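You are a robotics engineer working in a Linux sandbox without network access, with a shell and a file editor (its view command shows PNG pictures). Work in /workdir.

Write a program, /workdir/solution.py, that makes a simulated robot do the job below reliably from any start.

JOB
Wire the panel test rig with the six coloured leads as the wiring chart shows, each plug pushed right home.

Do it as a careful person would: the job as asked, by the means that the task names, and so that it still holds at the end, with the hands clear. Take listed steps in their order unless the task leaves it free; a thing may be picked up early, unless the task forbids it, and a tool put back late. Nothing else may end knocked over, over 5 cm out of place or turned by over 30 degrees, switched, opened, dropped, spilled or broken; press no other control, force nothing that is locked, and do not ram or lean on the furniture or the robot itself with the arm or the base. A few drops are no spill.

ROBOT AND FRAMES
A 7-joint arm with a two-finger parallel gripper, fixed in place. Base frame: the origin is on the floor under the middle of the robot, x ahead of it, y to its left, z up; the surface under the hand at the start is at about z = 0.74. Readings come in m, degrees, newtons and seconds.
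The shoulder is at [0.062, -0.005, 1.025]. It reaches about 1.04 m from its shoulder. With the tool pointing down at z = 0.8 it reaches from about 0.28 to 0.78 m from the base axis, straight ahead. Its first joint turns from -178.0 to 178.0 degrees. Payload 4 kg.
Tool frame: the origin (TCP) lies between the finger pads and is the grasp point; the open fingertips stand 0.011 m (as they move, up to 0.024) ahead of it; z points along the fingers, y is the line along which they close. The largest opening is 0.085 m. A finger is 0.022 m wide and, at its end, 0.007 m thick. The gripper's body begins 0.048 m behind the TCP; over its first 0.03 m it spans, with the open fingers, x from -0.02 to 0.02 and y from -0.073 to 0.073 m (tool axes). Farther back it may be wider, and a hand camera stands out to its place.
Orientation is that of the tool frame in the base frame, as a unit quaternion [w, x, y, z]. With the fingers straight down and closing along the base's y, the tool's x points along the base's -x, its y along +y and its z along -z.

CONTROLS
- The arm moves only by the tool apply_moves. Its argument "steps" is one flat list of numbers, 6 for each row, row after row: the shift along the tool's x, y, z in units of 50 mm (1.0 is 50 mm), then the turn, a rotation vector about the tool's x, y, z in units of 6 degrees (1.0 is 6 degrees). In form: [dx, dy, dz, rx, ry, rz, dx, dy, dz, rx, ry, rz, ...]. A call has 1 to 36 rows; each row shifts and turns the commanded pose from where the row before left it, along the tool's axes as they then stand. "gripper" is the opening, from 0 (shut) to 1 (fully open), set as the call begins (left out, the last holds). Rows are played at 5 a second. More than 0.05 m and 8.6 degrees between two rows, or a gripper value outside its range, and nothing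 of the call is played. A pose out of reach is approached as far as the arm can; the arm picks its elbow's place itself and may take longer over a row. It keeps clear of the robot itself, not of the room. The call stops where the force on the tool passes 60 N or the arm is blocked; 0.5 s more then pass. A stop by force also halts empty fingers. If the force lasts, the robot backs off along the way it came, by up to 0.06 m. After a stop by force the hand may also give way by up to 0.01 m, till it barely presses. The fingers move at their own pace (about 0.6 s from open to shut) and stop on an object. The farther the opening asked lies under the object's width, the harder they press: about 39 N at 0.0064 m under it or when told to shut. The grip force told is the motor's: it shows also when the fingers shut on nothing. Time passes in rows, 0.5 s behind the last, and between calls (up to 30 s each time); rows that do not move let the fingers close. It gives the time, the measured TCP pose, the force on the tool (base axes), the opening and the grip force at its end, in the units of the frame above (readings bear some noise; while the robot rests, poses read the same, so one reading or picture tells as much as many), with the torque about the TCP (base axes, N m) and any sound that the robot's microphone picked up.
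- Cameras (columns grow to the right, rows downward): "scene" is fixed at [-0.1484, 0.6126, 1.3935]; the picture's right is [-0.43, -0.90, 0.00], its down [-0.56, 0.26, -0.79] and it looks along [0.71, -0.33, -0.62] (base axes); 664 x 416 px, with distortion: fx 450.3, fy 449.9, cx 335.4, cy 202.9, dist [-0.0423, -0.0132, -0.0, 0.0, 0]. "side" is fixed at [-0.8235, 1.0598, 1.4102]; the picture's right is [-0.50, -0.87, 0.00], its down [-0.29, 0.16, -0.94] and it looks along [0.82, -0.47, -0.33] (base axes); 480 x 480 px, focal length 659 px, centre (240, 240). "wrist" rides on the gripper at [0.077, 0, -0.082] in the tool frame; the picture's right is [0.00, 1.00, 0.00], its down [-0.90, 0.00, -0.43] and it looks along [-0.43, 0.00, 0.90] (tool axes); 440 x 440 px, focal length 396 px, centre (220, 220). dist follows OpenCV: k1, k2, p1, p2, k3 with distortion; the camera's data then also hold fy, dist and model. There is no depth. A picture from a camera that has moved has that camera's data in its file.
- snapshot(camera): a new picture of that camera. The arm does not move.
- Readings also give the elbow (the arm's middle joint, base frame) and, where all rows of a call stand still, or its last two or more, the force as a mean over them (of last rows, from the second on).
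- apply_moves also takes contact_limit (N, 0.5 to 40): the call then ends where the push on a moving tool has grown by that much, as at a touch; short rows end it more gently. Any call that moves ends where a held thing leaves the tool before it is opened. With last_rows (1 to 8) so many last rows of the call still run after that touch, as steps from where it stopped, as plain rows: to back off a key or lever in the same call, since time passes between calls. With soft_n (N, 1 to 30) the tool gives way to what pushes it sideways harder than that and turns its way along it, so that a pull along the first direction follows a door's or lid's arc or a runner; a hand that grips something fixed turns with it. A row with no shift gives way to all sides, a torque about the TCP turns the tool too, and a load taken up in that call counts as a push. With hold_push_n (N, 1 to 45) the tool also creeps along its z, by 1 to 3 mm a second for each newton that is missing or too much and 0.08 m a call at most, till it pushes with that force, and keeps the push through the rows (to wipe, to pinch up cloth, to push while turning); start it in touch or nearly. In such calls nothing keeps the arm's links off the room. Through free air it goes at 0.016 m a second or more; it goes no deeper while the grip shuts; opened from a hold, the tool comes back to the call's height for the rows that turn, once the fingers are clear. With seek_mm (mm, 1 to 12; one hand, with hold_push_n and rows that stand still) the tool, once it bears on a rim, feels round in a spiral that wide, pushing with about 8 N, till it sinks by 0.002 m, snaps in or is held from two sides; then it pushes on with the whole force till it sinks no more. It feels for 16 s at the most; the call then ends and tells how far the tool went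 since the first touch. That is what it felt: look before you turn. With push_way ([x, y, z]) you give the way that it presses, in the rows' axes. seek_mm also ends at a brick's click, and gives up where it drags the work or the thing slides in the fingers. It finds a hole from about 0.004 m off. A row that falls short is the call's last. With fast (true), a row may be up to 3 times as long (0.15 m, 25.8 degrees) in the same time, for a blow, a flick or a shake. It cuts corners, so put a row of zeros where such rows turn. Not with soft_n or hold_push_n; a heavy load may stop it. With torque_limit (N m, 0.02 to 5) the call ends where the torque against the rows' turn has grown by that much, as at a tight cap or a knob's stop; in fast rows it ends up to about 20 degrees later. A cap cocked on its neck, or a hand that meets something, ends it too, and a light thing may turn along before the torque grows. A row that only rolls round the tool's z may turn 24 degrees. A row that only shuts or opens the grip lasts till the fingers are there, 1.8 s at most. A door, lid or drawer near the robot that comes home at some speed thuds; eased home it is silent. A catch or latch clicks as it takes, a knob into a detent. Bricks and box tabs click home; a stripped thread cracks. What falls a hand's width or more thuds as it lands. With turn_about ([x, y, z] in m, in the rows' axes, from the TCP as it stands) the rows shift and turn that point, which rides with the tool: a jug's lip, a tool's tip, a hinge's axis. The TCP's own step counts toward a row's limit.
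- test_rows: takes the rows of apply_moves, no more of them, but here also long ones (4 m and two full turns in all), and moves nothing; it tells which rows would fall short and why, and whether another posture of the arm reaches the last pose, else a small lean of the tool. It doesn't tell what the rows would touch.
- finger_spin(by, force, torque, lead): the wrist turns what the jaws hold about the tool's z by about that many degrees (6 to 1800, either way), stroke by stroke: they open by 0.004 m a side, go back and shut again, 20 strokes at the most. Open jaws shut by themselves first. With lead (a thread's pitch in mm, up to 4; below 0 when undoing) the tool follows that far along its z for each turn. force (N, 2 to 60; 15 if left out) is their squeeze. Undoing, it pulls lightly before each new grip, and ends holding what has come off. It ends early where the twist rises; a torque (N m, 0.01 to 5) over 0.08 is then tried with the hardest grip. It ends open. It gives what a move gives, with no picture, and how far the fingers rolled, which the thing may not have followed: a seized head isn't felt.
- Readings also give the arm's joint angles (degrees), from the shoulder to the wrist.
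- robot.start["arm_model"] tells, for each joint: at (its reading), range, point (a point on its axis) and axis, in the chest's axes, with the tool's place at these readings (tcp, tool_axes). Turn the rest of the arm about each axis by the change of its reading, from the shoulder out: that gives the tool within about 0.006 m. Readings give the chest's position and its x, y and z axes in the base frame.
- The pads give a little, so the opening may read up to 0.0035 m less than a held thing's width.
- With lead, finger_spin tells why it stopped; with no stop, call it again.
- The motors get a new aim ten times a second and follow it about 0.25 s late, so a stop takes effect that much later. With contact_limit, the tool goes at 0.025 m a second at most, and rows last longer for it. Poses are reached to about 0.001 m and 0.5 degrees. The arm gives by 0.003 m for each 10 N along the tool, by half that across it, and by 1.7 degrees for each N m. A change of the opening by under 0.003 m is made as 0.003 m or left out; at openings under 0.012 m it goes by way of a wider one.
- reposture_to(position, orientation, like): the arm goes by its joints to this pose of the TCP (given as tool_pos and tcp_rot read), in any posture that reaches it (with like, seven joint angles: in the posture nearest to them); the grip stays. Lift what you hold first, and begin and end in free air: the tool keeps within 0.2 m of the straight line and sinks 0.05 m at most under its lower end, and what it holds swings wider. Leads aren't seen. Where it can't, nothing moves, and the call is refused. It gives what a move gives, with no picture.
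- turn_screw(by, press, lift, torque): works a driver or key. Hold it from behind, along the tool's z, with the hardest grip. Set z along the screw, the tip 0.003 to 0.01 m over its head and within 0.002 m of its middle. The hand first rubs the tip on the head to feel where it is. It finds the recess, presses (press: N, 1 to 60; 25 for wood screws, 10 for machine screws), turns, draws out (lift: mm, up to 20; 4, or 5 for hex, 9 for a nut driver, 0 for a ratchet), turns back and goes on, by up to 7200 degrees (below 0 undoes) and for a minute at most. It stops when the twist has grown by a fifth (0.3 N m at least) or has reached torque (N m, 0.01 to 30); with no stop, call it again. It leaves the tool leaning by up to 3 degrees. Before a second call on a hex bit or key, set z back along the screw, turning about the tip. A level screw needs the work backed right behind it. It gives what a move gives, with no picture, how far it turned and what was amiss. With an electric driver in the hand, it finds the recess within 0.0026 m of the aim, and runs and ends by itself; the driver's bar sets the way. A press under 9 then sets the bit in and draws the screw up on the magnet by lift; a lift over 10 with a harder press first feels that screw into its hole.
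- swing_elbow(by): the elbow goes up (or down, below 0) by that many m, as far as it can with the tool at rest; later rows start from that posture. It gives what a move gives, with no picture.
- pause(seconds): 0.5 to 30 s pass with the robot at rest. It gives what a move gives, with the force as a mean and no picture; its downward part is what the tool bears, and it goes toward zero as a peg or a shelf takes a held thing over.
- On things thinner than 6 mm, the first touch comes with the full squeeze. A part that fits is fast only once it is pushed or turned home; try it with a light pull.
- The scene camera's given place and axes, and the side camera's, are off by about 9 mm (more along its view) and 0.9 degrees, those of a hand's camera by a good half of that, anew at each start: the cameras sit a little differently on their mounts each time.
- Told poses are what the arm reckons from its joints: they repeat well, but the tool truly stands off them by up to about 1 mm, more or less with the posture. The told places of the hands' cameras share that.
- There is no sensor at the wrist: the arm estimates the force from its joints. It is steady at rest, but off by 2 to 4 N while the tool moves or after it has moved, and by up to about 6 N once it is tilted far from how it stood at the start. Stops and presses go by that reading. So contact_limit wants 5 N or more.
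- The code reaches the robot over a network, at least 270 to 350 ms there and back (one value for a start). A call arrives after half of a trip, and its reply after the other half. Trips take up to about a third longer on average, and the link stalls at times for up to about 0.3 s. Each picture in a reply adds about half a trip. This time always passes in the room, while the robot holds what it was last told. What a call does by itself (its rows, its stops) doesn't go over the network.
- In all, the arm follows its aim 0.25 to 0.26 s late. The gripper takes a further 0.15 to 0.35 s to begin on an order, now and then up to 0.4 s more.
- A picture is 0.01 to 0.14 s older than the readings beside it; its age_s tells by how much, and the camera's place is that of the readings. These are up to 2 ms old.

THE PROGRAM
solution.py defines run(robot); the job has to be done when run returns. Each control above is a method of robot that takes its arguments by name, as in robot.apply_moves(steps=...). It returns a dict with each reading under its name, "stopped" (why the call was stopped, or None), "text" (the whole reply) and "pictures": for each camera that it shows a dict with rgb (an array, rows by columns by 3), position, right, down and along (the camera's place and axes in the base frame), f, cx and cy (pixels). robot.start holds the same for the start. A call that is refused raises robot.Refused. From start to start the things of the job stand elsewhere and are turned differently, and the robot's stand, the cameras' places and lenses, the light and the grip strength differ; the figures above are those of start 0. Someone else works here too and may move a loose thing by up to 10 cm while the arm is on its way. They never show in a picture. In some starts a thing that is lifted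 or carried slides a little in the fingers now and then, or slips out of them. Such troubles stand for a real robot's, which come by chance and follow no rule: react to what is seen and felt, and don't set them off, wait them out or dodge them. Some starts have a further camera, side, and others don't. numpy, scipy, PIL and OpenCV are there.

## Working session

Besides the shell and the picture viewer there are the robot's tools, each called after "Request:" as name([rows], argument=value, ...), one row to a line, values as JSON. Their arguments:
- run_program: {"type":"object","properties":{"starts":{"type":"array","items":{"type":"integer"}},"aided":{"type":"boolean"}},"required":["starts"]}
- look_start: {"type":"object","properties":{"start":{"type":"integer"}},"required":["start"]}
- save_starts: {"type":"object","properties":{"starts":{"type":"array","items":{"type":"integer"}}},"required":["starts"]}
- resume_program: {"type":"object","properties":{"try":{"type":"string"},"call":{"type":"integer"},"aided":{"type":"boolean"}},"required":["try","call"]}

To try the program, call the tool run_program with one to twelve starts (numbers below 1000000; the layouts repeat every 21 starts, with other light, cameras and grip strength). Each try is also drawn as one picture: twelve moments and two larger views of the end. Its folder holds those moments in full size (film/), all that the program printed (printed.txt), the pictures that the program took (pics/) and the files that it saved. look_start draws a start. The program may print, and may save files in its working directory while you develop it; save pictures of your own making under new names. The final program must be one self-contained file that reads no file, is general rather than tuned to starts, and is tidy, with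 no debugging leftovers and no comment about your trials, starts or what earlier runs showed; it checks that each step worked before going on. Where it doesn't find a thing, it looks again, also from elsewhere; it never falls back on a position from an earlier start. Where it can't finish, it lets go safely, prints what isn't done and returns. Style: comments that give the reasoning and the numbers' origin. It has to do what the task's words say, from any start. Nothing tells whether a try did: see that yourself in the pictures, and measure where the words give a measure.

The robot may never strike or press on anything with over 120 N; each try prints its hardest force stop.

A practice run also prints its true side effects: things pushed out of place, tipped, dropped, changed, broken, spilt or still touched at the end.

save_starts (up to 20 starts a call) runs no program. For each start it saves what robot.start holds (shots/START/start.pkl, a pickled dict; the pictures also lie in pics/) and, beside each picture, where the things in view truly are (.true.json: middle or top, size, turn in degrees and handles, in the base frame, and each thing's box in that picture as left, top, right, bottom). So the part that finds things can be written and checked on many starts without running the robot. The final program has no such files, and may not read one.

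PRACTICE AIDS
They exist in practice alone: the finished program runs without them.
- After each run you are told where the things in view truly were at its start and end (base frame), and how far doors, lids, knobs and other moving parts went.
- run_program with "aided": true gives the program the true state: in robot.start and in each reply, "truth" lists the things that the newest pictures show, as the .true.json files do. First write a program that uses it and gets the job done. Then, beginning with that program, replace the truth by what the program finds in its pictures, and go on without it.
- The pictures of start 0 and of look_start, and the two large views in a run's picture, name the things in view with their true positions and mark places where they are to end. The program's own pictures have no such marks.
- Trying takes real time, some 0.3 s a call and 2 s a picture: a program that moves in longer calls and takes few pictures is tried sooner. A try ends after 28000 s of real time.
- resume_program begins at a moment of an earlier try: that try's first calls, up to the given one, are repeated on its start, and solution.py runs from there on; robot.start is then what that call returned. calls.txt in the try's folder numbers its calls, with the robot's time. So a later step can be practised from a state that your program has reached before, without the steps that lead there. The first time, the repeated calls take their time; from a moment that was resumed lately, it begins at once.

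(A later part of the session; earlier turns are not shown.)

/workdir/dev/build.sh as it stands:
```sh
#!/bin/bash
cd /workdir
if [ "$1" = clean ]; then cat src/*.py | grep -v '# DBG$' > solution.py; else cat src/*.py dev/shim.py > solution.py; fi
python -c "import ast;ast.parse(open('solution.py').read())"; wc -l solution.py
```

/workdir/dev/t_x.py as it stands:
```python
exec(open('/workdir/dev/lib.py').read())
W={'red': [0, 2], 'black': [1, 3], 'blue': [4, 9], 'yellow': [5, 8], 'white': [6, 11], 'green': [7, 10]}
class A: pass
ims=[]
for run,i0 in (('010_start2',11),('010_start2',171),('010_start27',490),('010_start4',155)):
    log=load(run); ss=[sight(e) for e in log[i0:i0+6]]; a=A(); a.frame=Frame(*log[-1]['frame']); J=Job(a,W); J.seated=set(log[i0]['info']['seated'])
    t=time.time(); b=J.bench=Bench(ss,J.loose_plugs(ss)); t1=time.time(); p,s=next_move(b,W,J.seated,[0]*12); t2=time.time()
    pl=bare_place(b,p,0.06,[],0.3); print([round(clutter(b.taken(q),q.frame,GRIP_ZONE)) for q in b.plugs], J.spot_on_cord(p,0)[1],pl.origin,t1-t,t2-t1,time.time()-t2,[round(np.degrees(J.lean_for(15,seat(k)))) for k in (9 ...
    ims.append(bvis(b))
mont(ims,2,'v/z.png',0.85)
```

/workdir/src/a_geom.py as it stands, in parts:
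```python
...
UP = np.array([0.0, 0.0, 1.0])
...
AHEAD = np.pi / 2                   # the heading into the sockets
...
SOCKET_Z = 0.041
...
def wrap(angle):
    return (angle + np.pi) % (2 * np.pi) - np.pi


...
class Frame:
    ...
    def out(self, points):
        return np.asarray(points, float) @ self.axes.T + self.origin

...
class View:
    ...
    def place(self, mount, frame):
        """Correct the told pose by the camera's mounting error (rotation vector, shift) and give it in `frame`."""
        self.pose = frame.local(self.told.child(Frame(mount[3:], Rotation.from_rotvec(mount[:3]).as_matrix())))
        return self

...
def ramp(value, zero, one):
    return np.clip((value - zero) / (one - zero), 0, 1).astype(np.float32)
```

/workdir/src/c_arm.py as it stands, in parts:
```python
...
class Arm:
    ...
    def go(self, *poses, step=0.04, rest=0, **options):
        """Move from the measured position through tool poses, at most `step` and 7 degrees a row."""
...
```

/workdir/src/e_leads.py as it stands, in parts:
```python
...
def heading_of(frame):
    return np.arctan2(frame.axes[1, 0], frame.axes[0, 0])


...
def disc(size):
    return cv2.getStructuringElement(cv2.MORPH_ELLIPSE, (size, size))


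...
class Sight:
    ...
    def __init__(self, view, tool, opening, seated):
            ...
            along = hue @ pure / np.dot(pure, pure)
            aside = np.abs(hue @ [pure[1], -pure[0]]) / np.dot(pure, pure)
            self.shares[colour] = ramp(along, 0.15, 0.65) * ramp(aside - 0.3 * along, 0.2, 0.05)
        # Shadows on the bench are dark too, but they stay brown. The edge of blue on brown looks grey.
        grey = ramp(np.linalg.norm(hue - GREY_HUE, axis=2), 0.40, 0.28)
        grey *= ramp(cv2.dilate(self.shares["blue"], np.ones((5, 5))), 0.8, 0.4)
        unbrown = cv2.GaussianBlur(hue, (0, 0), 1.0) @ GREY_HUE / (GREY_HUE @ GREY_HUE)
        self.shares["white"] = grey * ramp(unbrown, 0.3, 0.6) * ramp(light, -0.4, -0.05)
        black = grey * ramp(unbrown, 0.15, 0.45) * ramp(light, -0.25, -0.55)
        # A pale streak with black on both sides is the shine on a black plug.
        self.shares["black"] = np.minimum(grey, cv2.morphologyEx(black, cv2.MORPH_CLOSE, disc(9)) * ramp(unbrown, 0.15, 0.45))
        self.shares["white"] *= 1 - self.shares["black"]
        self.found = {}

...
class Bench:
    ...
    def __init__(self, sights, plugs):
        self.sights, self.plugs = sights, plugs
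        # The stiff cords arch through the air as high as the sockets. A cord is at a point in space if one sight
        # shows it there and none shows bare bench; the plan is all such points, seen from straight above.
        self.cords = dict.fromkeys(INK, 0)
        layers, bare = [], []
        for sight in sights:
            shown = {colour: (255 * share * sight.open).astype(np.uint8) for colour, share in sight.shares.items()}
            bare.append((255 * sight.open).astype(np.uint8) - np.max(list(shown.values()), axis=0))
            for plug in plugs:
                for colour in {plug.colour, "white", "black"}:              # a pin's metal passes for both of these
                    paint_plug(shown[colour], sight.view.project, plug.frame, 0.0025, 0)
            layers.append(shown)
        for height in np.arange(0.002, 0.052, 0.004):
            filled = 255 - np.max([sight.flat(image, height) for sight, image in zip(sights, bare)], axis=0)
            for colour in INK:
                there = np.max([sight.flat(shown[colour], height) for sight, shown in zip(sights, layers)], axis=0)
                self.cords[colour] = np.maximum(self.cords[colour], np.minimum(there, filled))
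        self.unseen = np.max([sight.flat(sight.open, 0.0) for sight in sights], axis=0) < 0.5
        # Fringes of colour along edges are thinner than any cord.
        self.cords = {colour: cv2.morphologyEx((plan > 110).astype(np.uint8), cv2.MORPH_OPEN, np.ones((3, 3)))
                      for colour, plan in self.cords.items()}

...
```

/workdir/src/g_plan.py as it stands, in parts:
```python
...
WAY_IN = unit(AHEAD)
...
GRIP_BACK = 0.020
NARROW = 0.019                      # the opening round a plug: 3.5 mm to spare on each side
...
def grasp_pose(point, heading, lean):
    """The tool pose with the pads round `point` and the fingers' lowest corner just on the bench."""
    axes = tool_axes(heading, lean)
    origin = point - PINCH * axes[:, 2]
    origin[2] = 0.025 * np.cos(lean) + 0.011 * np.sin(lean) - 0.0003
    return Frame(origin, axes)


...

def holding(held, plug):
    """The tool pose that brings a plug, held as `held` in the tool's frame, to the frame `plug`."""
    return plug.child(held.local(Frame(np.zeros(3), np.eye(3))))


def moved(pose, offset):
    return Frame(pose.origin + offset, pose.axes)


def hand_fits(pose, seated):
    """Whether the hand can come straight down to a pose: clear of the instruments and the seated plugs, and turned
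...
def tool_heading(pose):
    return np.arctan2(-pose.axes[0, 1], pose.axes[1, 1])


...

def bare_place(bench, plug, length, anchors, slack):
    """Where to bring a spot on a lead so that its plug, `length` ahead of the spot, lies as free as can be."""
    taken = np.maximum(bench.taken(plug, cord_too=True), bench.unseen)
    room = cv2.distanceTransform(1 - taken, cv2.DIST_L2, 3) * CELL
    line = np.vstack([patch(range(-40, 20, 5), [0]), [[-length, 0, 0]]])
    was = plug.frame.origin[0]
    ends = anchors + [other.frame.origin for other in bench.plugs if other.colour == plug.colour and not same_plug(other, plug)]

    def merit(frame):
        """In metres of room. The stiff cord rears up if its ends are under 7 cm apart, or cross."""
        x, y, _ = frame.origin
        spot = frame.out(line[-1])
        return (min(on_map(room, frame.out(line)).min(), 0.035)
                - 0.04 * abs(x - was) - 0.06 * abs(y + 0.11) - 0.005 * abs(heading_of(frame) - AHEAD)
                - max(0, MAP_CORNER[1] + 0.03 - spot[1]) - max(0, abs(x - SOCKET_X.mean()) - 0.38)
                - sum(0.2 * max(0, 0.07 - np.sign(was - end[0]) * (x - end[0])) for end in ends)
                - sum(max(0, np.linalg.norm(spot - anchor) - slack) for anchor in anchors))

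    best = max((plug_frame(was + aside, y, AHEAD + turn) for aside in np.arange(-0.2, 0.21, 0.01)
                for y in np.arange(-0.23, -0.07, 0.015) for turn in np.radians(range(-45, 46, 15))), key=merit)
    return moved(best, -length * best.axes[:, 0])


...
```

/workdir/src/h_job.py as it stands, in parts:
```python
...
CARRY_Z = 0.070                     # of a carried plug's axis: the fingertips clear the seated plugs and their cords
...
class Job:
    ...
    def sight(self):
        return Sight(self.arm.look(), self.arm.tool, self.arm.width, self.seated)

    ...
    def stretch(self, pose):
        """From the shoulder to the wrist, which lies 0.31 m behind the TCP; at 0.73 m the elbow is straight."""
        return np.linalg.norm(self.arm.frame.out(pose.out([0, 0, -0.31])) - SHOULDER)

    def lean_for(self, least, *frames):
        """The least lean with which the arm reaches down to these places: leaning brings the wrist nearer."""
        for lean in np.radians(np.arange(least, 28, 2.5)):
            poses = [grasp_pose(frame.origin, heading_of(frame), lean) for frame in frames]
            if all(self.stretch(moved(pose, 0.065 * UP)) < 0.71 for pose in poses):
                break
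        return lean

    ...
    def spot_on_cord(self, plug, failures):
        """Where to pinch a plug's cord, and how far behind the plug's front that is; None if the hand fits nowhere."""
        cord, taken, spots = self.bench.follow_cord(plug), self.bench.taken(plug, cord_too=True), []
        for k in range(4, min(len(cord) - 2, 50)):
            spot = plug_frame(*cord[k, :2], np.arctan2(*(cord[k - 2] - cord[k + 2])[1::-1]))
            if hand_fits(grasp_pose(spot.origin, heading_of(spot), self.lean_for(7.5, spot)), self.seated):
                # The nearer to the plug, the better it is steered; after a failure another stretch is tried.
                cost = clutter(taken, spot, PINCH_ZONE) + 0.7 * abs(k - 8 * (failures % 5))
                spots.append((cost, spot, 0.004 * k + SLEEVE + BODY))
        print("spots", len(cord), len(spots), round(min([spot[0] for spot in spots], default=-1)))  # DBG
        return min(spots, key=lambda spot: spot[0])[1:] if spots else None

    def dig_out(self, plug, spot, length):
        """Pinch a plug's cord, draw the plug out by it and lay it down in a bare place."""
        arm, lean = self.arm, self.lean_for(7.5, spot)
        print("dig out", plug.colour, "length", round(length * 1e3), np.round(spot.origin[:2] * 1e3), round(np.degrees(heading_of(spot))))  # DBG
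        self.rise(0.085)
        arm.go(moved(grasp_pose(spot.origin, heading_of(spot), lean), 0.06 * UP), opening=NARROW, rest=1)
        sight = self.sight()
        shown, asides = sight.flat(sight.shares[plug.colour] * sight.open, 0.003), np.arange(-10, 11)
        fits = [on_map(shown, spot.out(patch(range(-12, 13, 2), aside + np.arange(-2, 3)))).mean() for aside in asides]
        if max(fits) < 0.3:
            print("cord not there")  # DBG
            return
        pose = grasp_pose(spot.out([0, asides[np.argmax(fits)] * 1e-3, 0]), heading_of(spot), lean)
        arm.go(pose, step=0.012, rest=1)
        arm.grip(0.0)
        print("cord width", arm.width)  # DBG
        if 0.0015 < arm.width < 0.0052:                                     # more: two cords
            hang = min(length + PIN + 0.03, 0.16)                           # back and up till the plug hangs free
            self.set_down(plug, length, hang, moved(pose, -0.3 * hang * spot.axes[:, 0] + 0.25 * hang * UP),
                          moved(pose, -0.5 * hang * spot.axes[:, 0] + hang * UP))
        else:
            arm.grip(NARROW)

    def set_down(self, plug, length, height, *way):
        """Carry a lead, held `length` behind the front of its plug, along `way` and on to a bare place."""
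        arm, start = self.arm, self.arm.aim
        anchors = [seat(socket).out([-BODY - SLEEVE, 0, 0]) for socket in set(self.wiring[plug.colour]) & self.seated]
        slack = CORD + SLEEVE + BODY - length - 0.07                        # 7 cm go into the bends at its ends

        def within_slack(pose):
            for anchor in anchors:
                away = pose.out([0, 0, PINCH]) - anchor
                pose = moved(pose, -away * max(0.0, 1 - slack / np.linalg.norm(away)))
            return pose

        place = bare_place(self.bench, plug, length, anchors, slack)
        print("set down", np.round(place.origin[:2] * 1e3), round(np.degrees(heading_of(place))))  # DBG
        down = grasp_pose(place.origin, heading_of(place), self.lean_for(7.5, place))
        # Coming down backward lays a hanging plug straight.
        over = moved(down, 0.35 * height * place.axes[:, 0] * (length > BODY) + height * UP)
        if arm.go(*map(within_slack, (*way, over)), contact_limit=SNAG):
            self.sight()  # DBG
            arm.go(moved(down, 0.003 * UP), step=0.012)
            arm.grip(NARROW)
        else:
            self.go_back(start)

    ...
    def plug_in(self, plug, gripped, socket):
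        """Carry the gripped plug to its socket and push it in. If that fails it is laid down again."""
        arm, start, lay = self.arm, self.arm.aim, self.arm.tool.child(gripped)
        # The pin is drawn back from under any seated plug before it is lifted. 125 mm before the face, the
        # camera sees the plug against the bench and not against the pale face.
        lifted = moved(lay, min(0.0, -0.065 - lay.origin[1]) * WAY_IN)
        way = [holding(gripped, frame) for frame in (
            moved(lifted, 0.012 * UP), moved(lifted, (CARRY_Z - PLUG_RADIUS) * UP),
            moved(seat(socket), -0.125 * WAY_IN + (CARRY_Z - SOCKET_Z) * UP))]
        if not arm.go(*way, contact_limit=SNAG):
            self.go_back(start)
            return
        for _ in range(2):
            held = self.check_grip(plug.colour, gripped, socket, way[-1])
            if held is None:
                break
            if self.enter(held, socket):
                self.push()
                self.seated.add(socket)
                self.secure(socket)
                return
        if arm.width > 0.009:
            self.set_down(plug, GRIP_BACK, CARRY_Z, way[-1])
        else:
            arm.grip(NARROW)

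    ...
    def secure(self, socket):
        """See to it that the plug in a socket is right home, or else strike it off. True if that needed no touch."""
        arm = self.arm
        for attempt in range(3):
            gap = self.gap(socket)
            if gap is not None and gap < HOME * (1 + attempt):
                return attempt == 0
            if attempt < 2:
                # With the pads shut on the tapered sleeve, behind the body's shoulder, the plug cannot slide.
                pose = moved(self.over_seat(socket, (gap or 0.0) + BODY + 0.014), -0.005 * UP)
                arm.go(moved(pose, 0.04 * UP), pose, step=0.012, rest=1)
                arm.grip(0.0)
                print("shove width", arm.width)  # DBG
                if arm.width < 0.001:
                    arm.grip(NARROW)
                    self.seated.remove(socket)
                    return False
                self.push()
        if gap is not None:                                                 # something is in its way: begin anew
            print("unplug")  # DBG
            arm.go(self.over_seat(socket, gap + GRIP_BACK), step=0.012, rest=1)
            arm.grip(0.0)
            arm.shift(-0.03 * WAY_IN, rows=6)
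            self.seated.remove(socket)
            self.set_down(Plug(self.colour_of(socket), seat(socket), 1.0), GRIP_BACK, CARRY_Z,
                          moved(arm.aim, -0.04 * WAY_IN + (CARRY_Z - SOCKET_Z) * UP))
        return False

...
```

View /workdir/v/z.png

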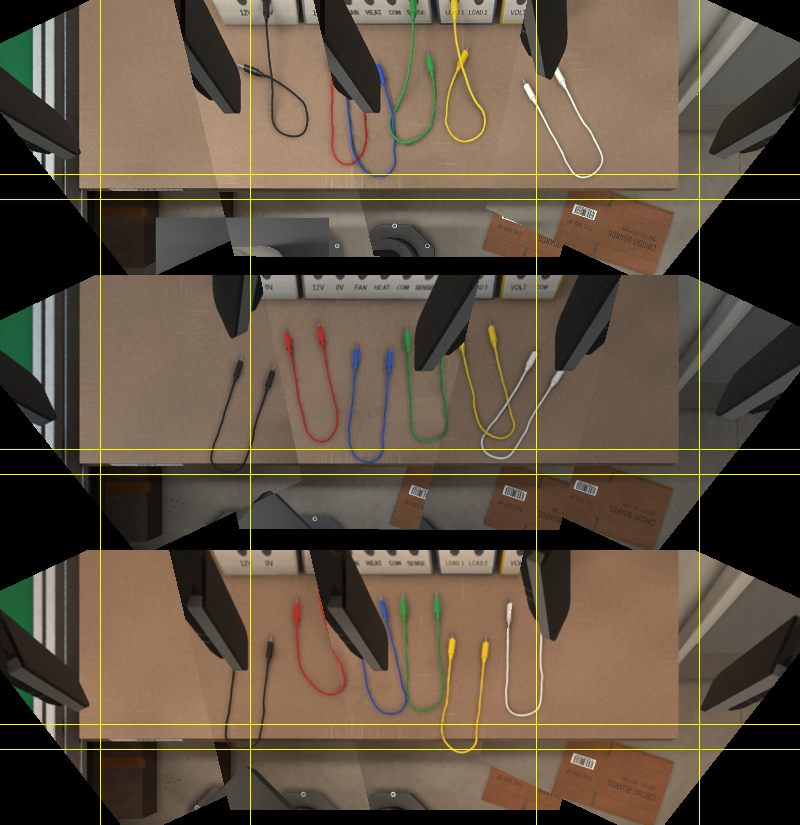

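```bash
cd /workdir && python - <<'E'
p='src/g_plan.py'; s=open(p).read()
s=s.replace('''def bare_place(bench, plug, length, anchors, slack):
    """Where to bring a spot on a lead so that its plug, `length` ahead of the spot, lies as free as can be."""
''','''def bare_place(bench, plug, length, turns, anchors, slack):
    """Where to bring a spot on a lead so that its plug, `length` ahead of the spot, lies as free as can be.

    The plug may be turned from straight ahead by any of `turns` (degrees).
    """
''')
s=s.replace("0.005 * abs(heading_of(frame) - AHEAD)","0.005 * abs(wrap(heading_of(frame) - AHEAD))")
s=s.replace("for turn in np.radians(range(-45, 46, 15))), key=merit)","for turn in np.radians(turns)), key=merit)")
s=s.replace('''def holding(held''','''def pinch_pose(spot, lean):
    """A cord can be pinched from either direction: the hand takes the one that is nearer to straight ahead."""
    heading = heading_of(spot)
    return grasp_pose(spot.origin, heading + np.pi * (abs(wrap(heading - AHEAD)) > np.radians(110)), lean)


def holding(held''')
open(p,'w').write(s)
p='src/h_job.py'; s=open(p).read()
s=s.replace("hand_fits(grasp_pose(spot.origin, heading_of(spot), self.lean_for(7.5, spot)), self.seated)","hand_fits(pinch_pose(spot, self.lean_for(7.5, spot)), self.seated)")
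s=s.replace("arm.go(moved(grasp_pose(spot.origin, heading_of(spot), lean), 0.06 * UP), opening=NARROW, rest=1)","arm.go(moved(pinch_pose(spot, lean), 0.06 * UP), opening=NARROW, rest=1)")
s=s.replace("pose = grasp_pose(spot.out([0, asides[np.argmax(fits)] * 1e-3, 0]), heading_of(spot), lean)","pose = moved(pinch_pose(spot, lean), asides[np.argmax(fits)] * 1e-3 * spot.axes[:, 1])")
s=s.replace("""            self.set_down(plug, length, hang, moved(pose, -0.3 * hang * spot.axes[:, 0] + 0.25 * hang * UP),
                          moved(pose, -0.5 * hang * spot.axes[:, 0] + hang * UP))
""","""            way = [moved(pose, hang * (up * UP - back * spot.axes[:, 0])) for back, up in ((0.3, 0.25), (0.5, 1.0))]
            self.set_down(plug, length, hang, way, backward=np.cos(tool_heading(pose) - heading_of(spot)) < 0)
""")
s=s.replace('''    def set_down(self, plug, length, height, *way):
        """Carry a lead, held `length` behind the front of its plug, along `way` and on to a bare place."""
''','''    def set_down(self, plug, length, height, way, backward=False):
        """Carry a lead, held `length` behind the front of its plug, along `way` and on to a bare place.

        If the hand holds it `backward`, the wrist can turn it only so far as to point the plug sideways.
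        """
''')
s=s.replace("place = bare_place(self.bench, plug, length, anchors, slack)","place = bare_place(self.bench, plug, length, (-75, 75) if backward else range(-45, 46, 15), anchors, slack)")
s=s.replace("down = grasp_pose(place.origin, heading_of(place), self.lean_for(7.5, place))","down = grasp_pose(place.origin, heading_of(place) + np.pi * backward, self.lean_for(7.5, place))")
s=s.replace("self.set_down(plug, GRIP_BACK, CARRY_Z, way[-1])","self.set_down(plug, GRIP_BACK, CARRY_Z, way[-1:])")
s=s.replace("""                          moved(arm.aim, -0.04 * WAY_IN + (CARRY_Z - SOCKET_Z) * UP))""","""                          [moved(arm.aim, -0.04 * WAY_IN + (CARRY_Z - SOCKET_Z) * UP)])""")
s=s.replace("poses = [grasp_pose(frame.origin, heading_of(frame), lean) for frame in frames]\n            if all(self.stretch(moved(pose, 0.065 * UP)) < 0.71 for pose in poses):","if all(self.stretch(moved(pinch_pose(frame, lean), 0.065 * UP)) < 0.71 for frame in frames):")
open(p,'w').write(s)
E
sed -i 's/bare_place(b,p,0.06,\[\],0.3)/bare_place(b,p,0.06,(-75,75),[],0.3)/' dev/t_x.py; python dev/t_x.py | tail -2; dev/build.sh
```

```text
spots 37 26 3
[0, 0, 0, 0, 0, 0, 0, 281, 0] 0.0543 [ 0.6278 -0.1255  0.0059] 1.0097017288208008 0.0791926383972168 0.05565285682678223 [15, 15, 15]
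1404 solution.py
```

View /workdir/v/z.png

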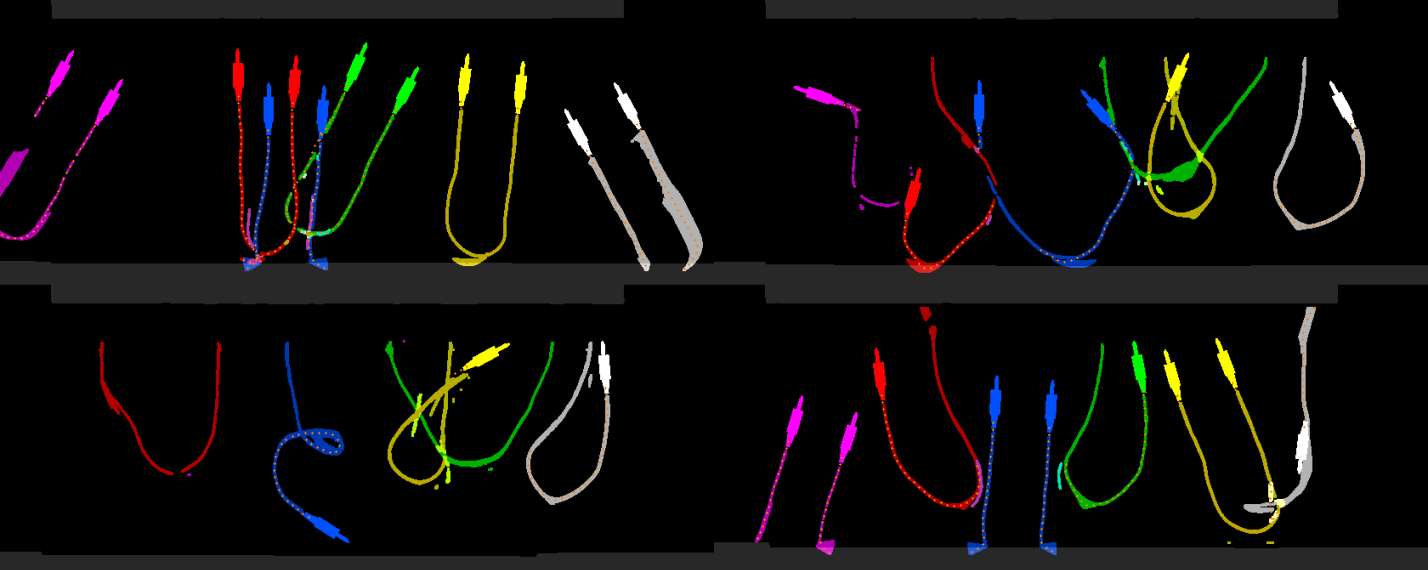

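```bash
cd /workdir && python - <<'E'
p='src/e_leads.py'; s=open(p).read()
s=s.replace("""        black = grey * ramp(unbrown, 0.15, 0.45) * ramp(light, -0.25, -0.55)
        # A pale streak with black on both sides is the shine on a black plug.
        self.shares["black"] = np.minimum(grey, cv2.morphologyEx(black, cv2.MORPH_CLOSE, disc(9)) * ramp(unbrown, 0.15, 0.45))
""","""        grey *= ramp(unbrown, 0.1, 0.35)
        # A pale streak with black on both sides is the shine on a black plug.
        self.shares["black"] = np.minimum(grey, cv2.morphologyEx(grey * ramp(light, -0.25, -0.55), cv2.MORPH_CLOSE, disc(9)))
""")
s=s.replace("""            bare.append((255 * sight.open).astype(np.uint8) - np.max(list(shown.values()), axis=0))
""","""            bare.append(cv2.erode((255 * sight.open).astype(np.uint8) - np.max(list(shown.values()), axis=0), disc(3)))
""")
open(p,'w').write(s)
E
python dev/t_x.py | grep '^\['; dev/build.sh
```

```text
[0, 0, 0, 0, 0, 201, 0, 0, 0, 0, 0, 0] 0.0543 [-0.0238 -0.1255  0.0059] 1.1030359268188477 1.0553970336914062 0.0799717903137207 [15, 15, 15]
[143, 0, 0, 177, 235, 0] 0.0543 [ 0.2695 -0.1255  0.0059] 0.9723925590515137 0.01234579086303711 0.03592872619628906 [15, 15, 15]
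[27, 0, 3] 0.0543 [ 0.4714 -0.0955  0.0059] 1.022815227508545 0.003970146179199219 0.03890275955200195 [15, 15, 22]
[0, 0, 0, 0, 0, 0, 0, 319, 0] 0.0543 [ 0.6278 -0.1255  0.0059] 1.0951910018920898 0.08333516120910645 0.055345773696899414 [15, 15, 15]
1404 solution.py
```

View /workdir/v/z.png

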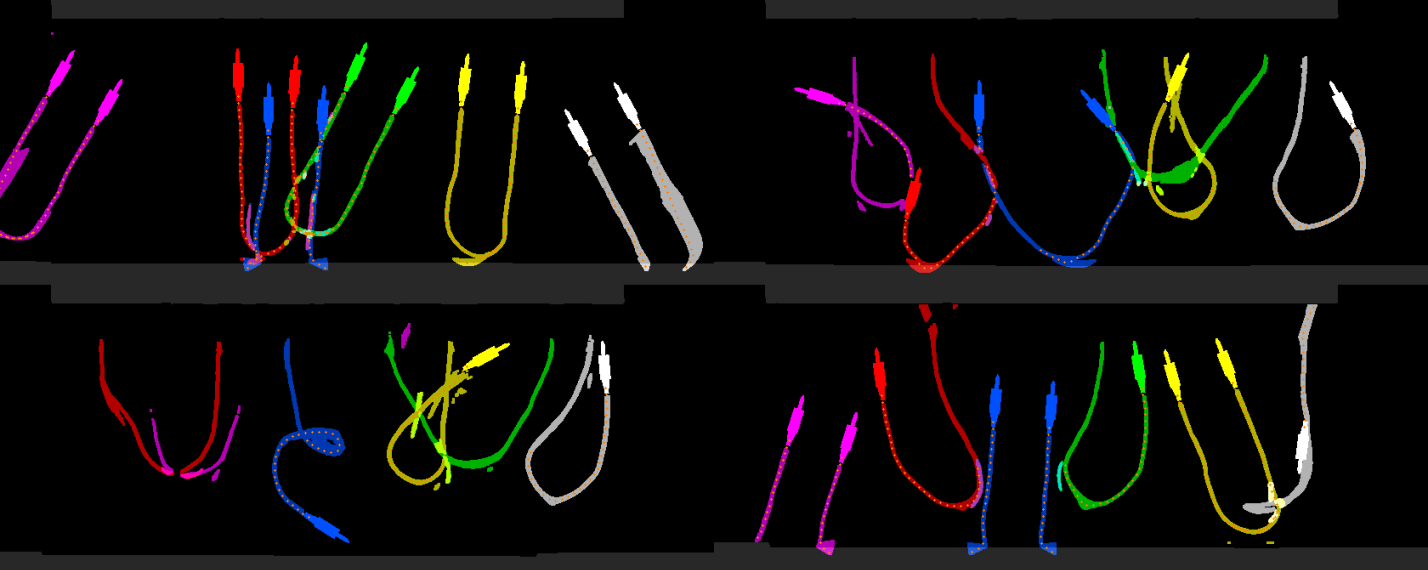

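```bash
cd /workdir && ls && ls src dev runs && wc -l src/*.py solution.py && cat dev/build.sh
```

```text
dev
pics
runs
shots
solution.py
src
start0
v
dev:
ba1.py
base.py
build.sh
ex1.py
ex2.py
ex3.py
ex4.py
ex5.py
ex6.py
kin.py
lib.py
m2.py
mkres.py
mont.py
rect1.py
shim.py
show.py
t_b.py
t_ba.py
t_c.py
t_chart0.py
t_chart1.py
t_chart2.py
t_col.py
t_d.py
t_det.py
t_e.py
t_end.py
t_fit.py
t_g.py
t_ih.py
t_len.py
t_p.py
t_rough.py
t_sh.py
t_shape.py
t_sv.py
t_w.py
t_w2.py
t_x.py
t_zoom.py

runs:
003_start0
004_start0
005_start0
006_start0
007_start0
008_start2
008_start27
008_start4
009_start2
009_start27
009_start4
010_start2
010_start27
010_start4
011_start27
012_start27
013_start27
014_start27
015_start4
016_start27

src:
a_geom.py
b_rig.py
c_arm.py
d_chart.py
e_leads.py
f_setup.py
g_plan.py
h_job.py
   124 src/a_geom.py
   135 src/b_rig.py
   119 src/c_arm.py
    84 src/d_chart.py
   303 src/e_leads.py
    61 src/f_setup.py
   173 src/g_plan.py
   377 src/h_job.py
  1404 solution.py
  2780 total
#!/bin/bash
cd /workdir
if [ "$1" = clean ]; then cat src/*.py | grep -v '# DBG$' > solution.py; else cat src/*.py dev/shim.py > solution.py; fi
python -c "import ast;ast.parse(open('solution.py').read())"; wc -l solution.py
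```

```bash
cd /workdir && cat src/h_job.py
```

```text
# ---------------------------------------------------------------------------------------- the job

CARRY_Z = 0.070                     # of a carried plug's axis: the fingertips clear the seated plugs and their cords
SNAG = 9                            # newtons: the force reading is off by up to 4, and about 12 pull a plug out
HOME = 0.001                        # a gap between plug and face that is within the error of measuring it
ROUNDS = 45                         # of surveying and taking a plug: twelve, and the rest for mishaps


class Job:
    def __init__(self, arm, wiring):
        self.arm, self.wiring = arm, wiring
        self.bench = None           # as last surveyed
        self.seated = set()
        self.mirages = []           # what looked like a plug from afar and wasn't one from near
        self.tried = []             # plugs as they lay when the hand went for them

    def sight(self):
        return Sight(self.arm.look(), self.arm.tool, self.arm.width, self.seated)

    def colour_of(self, socket):
        return next(colour for colour, sockets in self.wiring.items() if socket in sockets)

    def failures(self, plug):
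        return sum(same_plug(other, plug) for other in self.tried)

    def stretch(self, pose):
        """From the shoulder to the wrist, which lies 0.31 m behind the TCP; at 0.73 m the elbow is straight."""
        return np.linalg.norm(self.arm.frame.out(pose.out([0, 0, -0.31])) - SHOULDER)

    def lean_for(self, least, *frames):
        """The least lean with which the arm reaches down to these places: leaning brings the wrist nearer."""
        for lean in np.radians(np.arange(least, 28, 2.5)):
            if all(self.stretch(moved(pinch_pose(frame, lean), 0.065 * UP)) < 0.71 for frame in frames):
                break
        return lean

    def rise(self, height):
        """Draw the opened fingers straight up, past the cords."""
        tool = self.arm.tool
        if tool.origin[2] < height - 0.003:
            self.arm.go(Frame([*tool.origin[:2], height], self.arm.aim.axes), step=0.02)

    # ---- looking

    def loose_plugs(self, sights):
        """For each colour as many plugs as it has open sockets, the clearest first."""
        plugs = []
        for colour, sockets in self.wiring.items():
            missing, found = len(set(sockets) - self.seated), []
            seen = [plug for sight in sights for plug in sight.plugs(colour)] if missing else []
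            for plug in sorted(seen, key=lambda plug: -plug.score):
                if len(found) < missing and not any(same_plug(other, plug) for other in found + self.mirages):
                    found.append(plug)
            plugs += found
        return plugs

    def survey(self):
        """Look over the bench so that each spot shows from two or three sides; farther afield if a plug is missing."""
        arm, sights = self.arm, []
        self.rise(0.12)
        rounds = [[(x, -0.10, 0.39, 0, 14 * (k % 2)) for k, x in enumerate(np.linspace(-0.05, 0.63, 6))],
                  [(x, -0.06, 0.27, 20 * (-1) ** k, 20) for k, x in enumerate(np.linspace(0.0, 0.6, 5))],
                  [(x, -0.22, 0.42, turn, 0) for x, turn in ((-0.15, 25), (0.15, 0), (0.43, 0), (0.70, -25))]]
        for looks in rounds:                                                # x, y, distance, turn, lean
            for x, y, distance, turn, lean in looks if arm.tool.origin[0] < SOCKET_X.mean() else looks[::-1]:
                arm.go(arm.viewing([x, y, 0], distance, AHEAD + np.radians(turn), np.radians(lean)), opening=FULL_OPENING)
                sights.append(self.sight())
            plugs = self.loose_plugs(sights)
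            if len(plugs) + len(self.seated) == len(SOCKET_X) and min(plug.score for plug in plugs) > 0.8:
                break
        self.bench = Bench(sights, plugs)

    def look_closely(self, plug, pose):
        """Go to a pose over a plug. Returns the sight, and the plug as it shows there or None if it doesn't."""
        self.arm.go(pose, opening=NARROW, rest=1)
        sight = self.sight()
        near = [other for other in sight.plugs(plug.colour) if same_plug(plug, other)]
        if not near:
            return sight, None
        best = max(near, key=lambda other: other.score)
        fitted, clarity = fit_outline(sight, plug.colour, best.frame, "lying")
        print("close", round(best.score, 2), round(clarity, 2), np.round(plug.frame.into(fitted.origin) * 1e3, 1), round(np.degrees(wrap(heading_of(fitted) - heading_of(plug.frame))), 1))  # DBG
        return sight, best._replace(frame=plug_frame(*fitted.origin[:2], heading_of(fitted)))

    # ---- taking a plug

    def move(self, plug, socket):
        """One attempt at bringing a loose plug into a socket, or at least into a better place."""
        lean = self.lean_for(15, plug.frame, moved(seat(socket), -GRIP_BACK * WAY_IN))
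        # Over a plug that is turned far round, the hand stays turned as far as it can be.
        turn = np.clip(wrap(heading_of(plug.frame) - AHEAD), -np.radians(100), np.radians(100))
        above = moved(grasp_pose(plug.frame.out([-GRIP_BACK, 0, 0]), AHEAD + turn, lean), 0.07 * UP)
        sight, seen = self.look_closely(plug, above)
        if seen is None:
            print("not there")  # DBG
            self.mirages.append(plug)
            return
        self.mirages.clear()
        self.bench = Bench(self.bench.sights + [sight], [seen if other is plug else other for other in self.bench.plugs])
        # A plug that lies free is taken by its body, any other by its cord; every third time it is the other way round.
        failures = self.failures(seen)
        self.tried.append(seen)
        free = clutter(self.bench.taken(seen), seen.frame, GRIP_ZONE) <= BARE
        fits = hand_fits(grip_pose(seen, lean), self.seated)
        print("clutter", round(clutter(self.bench.taken(seen), seen.frame, GRIP_ZONE)), fits, failures)  # DBG
        spot = None if fits and free != (failures % 3 == 2) else self.spot_on_cord(seen, failures)
        if spot is not None:
            self.dig_out(seen, *spot)
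        elif fits:
            gripped = self.take(seen, lean)
            if gripped is not None:
                self.plug_in(seen, gripped, socket)

    def take(self, seen, lean):
        """Grip a plug where it lies and return its frame in the tool's; None if that didn't work."""
        # A last look with the fingertips just above it: it may have been moved meanwhile.
        arm = self.arm
        _, plug = self.look_closely(seen, moved(grip_pose(seen, lean), 0.018 * UP))
        if plug is None or not hand_fits(grip_pose(plug, lean), self.seated):
            print("lost on the way down")  # DBG
            return None
        pose = grip_pose(plug, lean)
        arm.go(moved(pose, 0.014 * UP), pose, step=0.008, rest=1)
        if np.linalg.norm(arm.tool.origin - pose.origin) > 0.005:           # a finger stands on something
            print("not reached", arm.tool.origin - pose.origin)  # DBG
            return None
        arm.grip(0.0)
        if not 0.0105 < arm.width < 0.0132:                                 # more: a cord is pinched with it
            print("bad width", arm.width)  # DBG
            arm.grip(NARROW)
            return None
        tool = arm.tool                                                     # the pads have centred it and turned it
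        return Frame(tool.into(plug.frame.origin) * [1, 0, 1], tool.axes.T @ about_z(tool_heading(tool)))

    def spot_on_cord(self, plug, failures):
        """Where to pinch a plug's cord, and how far behind the plug's front that is; None if the hand fits nowhere."""
        cord, taken, spots = self.bench.follow_cord(plug), self.bench.taken(plug, cord_too=True), []
        for k in range(4, min(len(cord) - 2, 50)):
            spot = plug_frame(*cord[k, :2], np.arctan2(*(cord[k - 2] - cord[k + 2])[1::-1]))
            if hand_fits(pinch_pose(spot, self.lean_for(7.5, spot)), self.seated):
                # The nearer to the plug, the better it is steered; after a failure another stretch is tried.
                cost = clutter(taken, spot, PINCH_ZONE) + 0.7 * abs(k - 8 * (failures % 5))
                spots.append((cost, spot, 0.004 * k + SLEEVE + BODY))
        print("spots", len(cord), len(spots), round(min([spot[0] for spot in spots], default=-1)))  # DBG
        return min(spots, key=lambda spot: spot[0])[1:] if spots else None

    def dig_out(self, plug, spot, length):
        """Pinch a plug's cord, draw the plug out by it and lay it down in a bare place."""
        arm, lean = self.arm, self.lean_for(7.5, spot)
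        print("dig out", plug.colour, "length", round(length * 1e3), np.round(spot.origin[:2] * 1e3), round(np.degrees(heading_of(spot))))  # DBG
        self.rise(0.085)
        arm.go(moved(pinch_pose(spot, lean), 0.06 * UP), opening=NARROW, rest=1)
        sight = self.sight()
        shown, asides = sight.flat(sight.shares[plug.colour] * sight.open, 0.003), np.arange(-10, 11)
        fits = [on_map(shown, spot.out(patch(range(-12, 13, 2), aside + np.arange(-2, 3)))).mean() for aside in asides]
        if max(fits) < 0.3:
            print("cord not there")  # DBG
            return
        pose = moved(pinch_pose(spot, lean), asides[np.argmax(fits)] * 1e-3 * spot.axes[:, 1])
        arm.go(pose, step=0.012, rest=1)
        arm.grip(0.0)
        print("cord width", arm.width)  # DBG
        if 0.0015 < arm.width < 0.0052:                                     # more: two cords
            hang = min(length + PIN + 0.03, 0.16)                           # back and up till the plug hangs free
            way = [moved(pose, hang * (up * UP - back * spot.axes[:, 0])) for back, up in ((0.3, 0.25), (0.5, 1.0))]
            self.set_down(plug, length, hang, way, backward=np.cos(tool_heading(pose) - heading_of(spot)) < 0)
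        else:
            arm.grip(NARROW)

    def set_down(self, plug, length, height, way, backward=False):
        """Carry a lead, held `length` behind the front of its plug, along `way` and on to a bare place.

        If the hand holds it `backward`, the wrist can turn it only so far as to point the plug sideways.
        """
        arm, start = self.arm, self.arm.aim
        anchors = [seat(socket).out([-BODY - SLEEVE, 0, 0]) for socket in set(self.wiring[plug.colour]) & self.seated]
        slack = CORD + SLEEVE + BODY - length - 0.07                        # 7 cm go into the bends at its ends

        def within_slack(pose):
            for anchor in anchors:
                away = pose.out([0, 0, PINCH]) - anchor
                pose = moved(pose, -away * max(0.0, 1 - slack / np.linalg.norm(away)))
            return pose

        place = bare_place(self.bench, plug, length, (-75, 75) if backward else range(-45, 46, 15), anchors, slack)
        print("set down", np.round(place.origin[:2] * 1e3), round(np.degrees(heading_of(place))))  # DBG
        down = grasp_pose(place.origin, heading_of(place) + np.pi * backward, self.lean_for(7.5, place))
        # Coming down backward lays a hanging plug straight.
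        over = moved(down, 0.35 * height * place.axes[:, 0] * (length > BODY) + height * UP)
        if arm.go(*map(within_slack, (*way, over)), contact_limit=SNAG):
            self.sight()  # DBG
            arm.go(moved(down, 0.003 * UP), step=0.012)
            arm.grip(NARROW)
        else:
            self.go_back(start)

    def go_back(self, pose):
        """The lead has snagged or slipped out: lay what is left in the fingers down under where `pose` was."""
        arm = self.arm
        print("go back", arm.width)  # DBG
        if arm.width > 0.001:
            spot = pose.out([0, 0, PINCH])
            pose = moved(pose, (PLUG_RADIUS + 0.004 - spot[2]) * UP + min(0.0, -0.08 - spot[1]) * WAY_IN)
            arm.go(Frame([*pose.origin[:2], max(pose.origin[2], arm.tool.origin[2])], pose.axes), pose, step=0.015)
        arm.grip(NARROW)

    # ---- plugging in

    def check_grip(self, colour, gripped, socket, pose):
        """How the plug sits in the fingers, seen at `pose`; None if it cannot be plugged in like that."""
        arm, fits = self.arm, []
        for aside in (0.0, 0.02, -0.02):                                    # something of its colour may lie behind it
            arm.go(moved(pose, [aside, 0, 0]), step=0.02, rest=1)
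            if arm.width < 0.009:
                return None
            _INFO.update(stage="carried", socket=socket, held=(gripped.origin, gripped.axes))  # DBG
            plug, clarity = fit_outline(self.sight(), colour, arm.tool.child(gripped), "held")
            fits.append((clarity, arm.tool.local(plug)))
            print("held", round(clarity, 2), np.round(gripped.into(fits[-1][1].origin) * 1e3, 1), round(np.degrees(Rotation.from_matrix(gripped.axes.T @ fits[-1][1].axes).as_rotvec()[1]), 1), round(fits[-1][1].into([-0.011, 0, 0.025])[0] * 1e3, 1))  # DBG
            if clarity > 0.62:
                break
        clarity, held = max(fits, key=lambda fit: fit[0])
        home = holding(held, seat(socket))
        # The pads must have half of the body, and their front corner must stay off the face.
        good = (clarity > 0.4 and -0.019 < held.into([-0.011, 0, 0.025])[0] < -0.003 and home.axes[2, 2] < -0.8
                and hand_fits(home, self.seated) and self.stretch(home) < 0.72)
        return held if good else None

    def plug_in(self, plug, gripped, socket):
        """Carry the gripped plug to its socket and push it in. If that fails it is laid down again."""
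        arm, start, lay = self.arm, self.arm.aim, self.arm.tool.child(gripped)
        # The pin is drawn back from under any seated plug before it is lifted. 125 mm before the face, the
        # camera sees the plug against the bench and not against the pale face.
        lifted = moved(lay, min(0.0, -0.065 - lay.origin[1]) * WAY_IN)
        way = [holding(gripped, frame) for frame in (
            moved(lifted, 0.012 * UP), moved(lifted, (CARRY_Z - PLUG_RADIUS) * UP),
            moved(seat(socket), -0.125 * WAY_IN + (CARRY_Z - SOCKET_Z) * UP))]
        if not arm.go(*way, contact_limit=SNAG):
            self.go_back(start)
            return
        for _ in range(2):
            held = self.check_grip(plug.colour, gripped, socket, way[-1])
            if held is None:
                break
            if self.enter(held, socket):
                self.push()
                self.seated.add(socket)
                self.secure(socket)
                return
        if arm.width > 0.009:
            self.set_down(plug, GRIP_BACK, CARRY_Z, way[-1:])
        else:
            arm.grip(NARROW)

    def enter(self, held, socket):
        """Put the pin into the hole. If it doesn't go in, the plug is drawn back and up."""
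        arm, tip = self.arm, held.out([PIN, 0, 0])
        before = moved(seat(socket), -(PIN + 0.006) * WAY_IN)
        above = moved(holding(held, before), (CARRY_Z - SOCKET_Z) * UP)
        # Down from above, so that the pin passes under no cord. Then the joints' sticking is made up for.
        if arm.go(above, holding(held, before), step=0.015, rest=1):
            arm.go(moved(arm.aim, before.out([PIN, 0, 0]) - arm.tool.out(tip)), rest=1)
            # The hole catches a pin that is 2 mm off and lets it half in with hardly any force; else it is felt for.
            for options in ({}, {"seek_mm": 6}):
                arm.press(WAY_IN, 8, 10, **options)
                print("depth", np.round(arm.tool.child(held).origin * 1e3, 1))  # DBG
                if arm.width > 0.009 and arm.tool.out(tip)[1] > 0.004:
                    return True
                _INFO.update(stage="missed"); arm.look()  # DBG
            arm.shift(-0.015 * WAY_IN)
        arm.go(above, step=0.015)
        return False

    def push(self):
        """Push harder and harder till the plug snaps home, ease off so that the arm doesn't spring on, and let go.

        The arm sags aside as it pushes, which would jam the pin in its hole, so it is told to give way sideways.
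        A straight plug goes home with about 15 N; from 25 N on it slides between the pads.
        """
        arm = self.arm
        arm.heard("snap")
        for newtons in (16, 20, 25):
            arm.press(WAY_IN, newtons, 10, soft_n=1.5)
            if arm.heard("snap"):
                print("snap", newtons)  # DBG
                arm.press(WAY_IN, 18, 5, soft_n=1.5)                        # the snap comes just short of the stop
                break
        arm.press(WAY_IN, 3, 5, soft_n=1.5)
        arm.grip(NARROW)

    def over_seat(self, socket, back):
        """The tool pose with the pads round the axis of a socket, `back` from the face."""
        spot = moved(seat(socket), -back * WAY_IN)
        return moved(grasp_pose(spot.origin, AHEAD, self.lean_for(15, spot)), (SOCKET_Z - PLUG_RADIUS) * UP)

    def gap(self, socket):
        """How far the plug in a socket stands out, seen from above it; None if no plug shows there."""
        self.rise(0.1)
        self.arm.go(moved(self.over_seat(socket, GRIP_BACK), 0.04 * UP), opening=NARROW, rest=1)
        _INFO.update(stage="seat", socket=socket)  # DBG
        plug, clarity = fit_outline(self.sight(), self.colour_of(socket), seat(socket), "seated")
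        print("gap", socket, round(-plug.origin[1] * 1e3, 2), round(clarity, 2))  # DBG
        return -plug.origin[1] if clarity > 0.45 else None

    def secure(self, socket):
        """See to it that the plug in a socket is right home, or else strike it off. True if that needed no touch."""
        arm = self.arm
        for attempt in range(3):
            gap = self.gap(socket)
            if gap is not None and gap < HOME * (1 + attempt):
                return attempt == 0
            if attempt < 2:
                # With the pads shut on the tapered sleeve, behind the body's shoulder, the plug cannot slide.
                pose = moved(self.over_seat(socket, (gap or 0.0) + BODY + 0.014), -0.005 * UP)
                arm.go(moved(pose, 0.04 * UP), pose, step=0.012, rest=1)
                arm.grip(0.0)
                print("shove width", arm.width)  # DBG
                if arm.width < 0.001:
                    arm.grip(NARROW)
                    self.seated.remove(socket)
                    return False
                self.push()
        if gap is not None:                                                 # something is in its way: begin anew
            print("unplug")  # DBG
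            arm.go(self.over_seat(socket, gap + GRIP_BACK), step=0.012, rest=1)
            arm.grip(0.0)
            arm.shift(-0.03 * WAY_IN, rows=6)
            self.seated.remove(socket)
            self.set_down(Plug(self.colour_of(socket), seat(socket), 1.0), GRIP_BACK, CARRY_Z,
                          [moved(arm.aim, -0.04 * WAY_IN + (CARRY_Z - SOCKET_Z) * UP)])
        return False

    def wire(self):
        inspections = 0
        for round_ in range(ROUNDS):
            full = len(self.seated) == len(SOCKET_X)
            if self.arm.heard("pop") or full:                               # a plug pops as it leaves its socket
                print("inspect")  # DBG
                inspections += full
                untouched = all([self.secure(socket) for socket in sorted(self.seated)])
                if (untouched or inspections > 1) and len(self.seated) == len(SOCKET_X):
                    break
                continue
            _INFO.clear(); _INFO.update(stage="survey", seated=sorted(self.seated), round=round_)  # DBG
            self.survey()
            print("found", len(self.bench.plugs), "of", 12 - len(self.seated), [round(p.score, 2) for p in self.bench.plugs if p.score < 0.9])  # DBG
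            if self.bench.plugs:
                plug, socket = next_move(self.bench, self.wiring, self.seated, list(map(self.failures, self.bench.plugs)))
                print("=== take", plug.colour, np.round(plug.frame.origin[:2] * 1e3), round(np.degrees(heading_of(plug.frame))), "->", socket)  # DBG
                _INFO.update(stage="pick", colour=plug.colour)  # DBG
                self.move(plug, socket)
            elif self.mirages:
                self.mirages.clear()
            else:
                break

    def stand_clear(self):
        self.rise(0.12)
        self.arm.go(self.arm.viewing([SOCKET_X.mean(), -0.1, 0], 0.42, AHEAD, 0), opening=FULL_OPENING)
        self.sight(); print("SEATED", len(self.seated))  # DBG


def run(robot):
    arm = Arm(robot)
    try:
        job = Job(arm, look_up_wiring(arm, measure_rig(arm, find_rig(arm))))
    except (GiveUp, robot.Refused) as trouble:
        print(f"Not done: no lead is plugged in, because {trouble}.")
        return
    try:
        job.wire()
    except robot.Refused as trouble:
        print(f"A move was refused: {trouble}")
        job.go_back(arm.aim)
    job.stand_clear()
    for socket in sorted(set(range(len(SOCKET_X))) - job.seated):
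        print(f"Not done: socket {socket + 1} from the left lacks its {job.colour_of(socket)} plug.")
```

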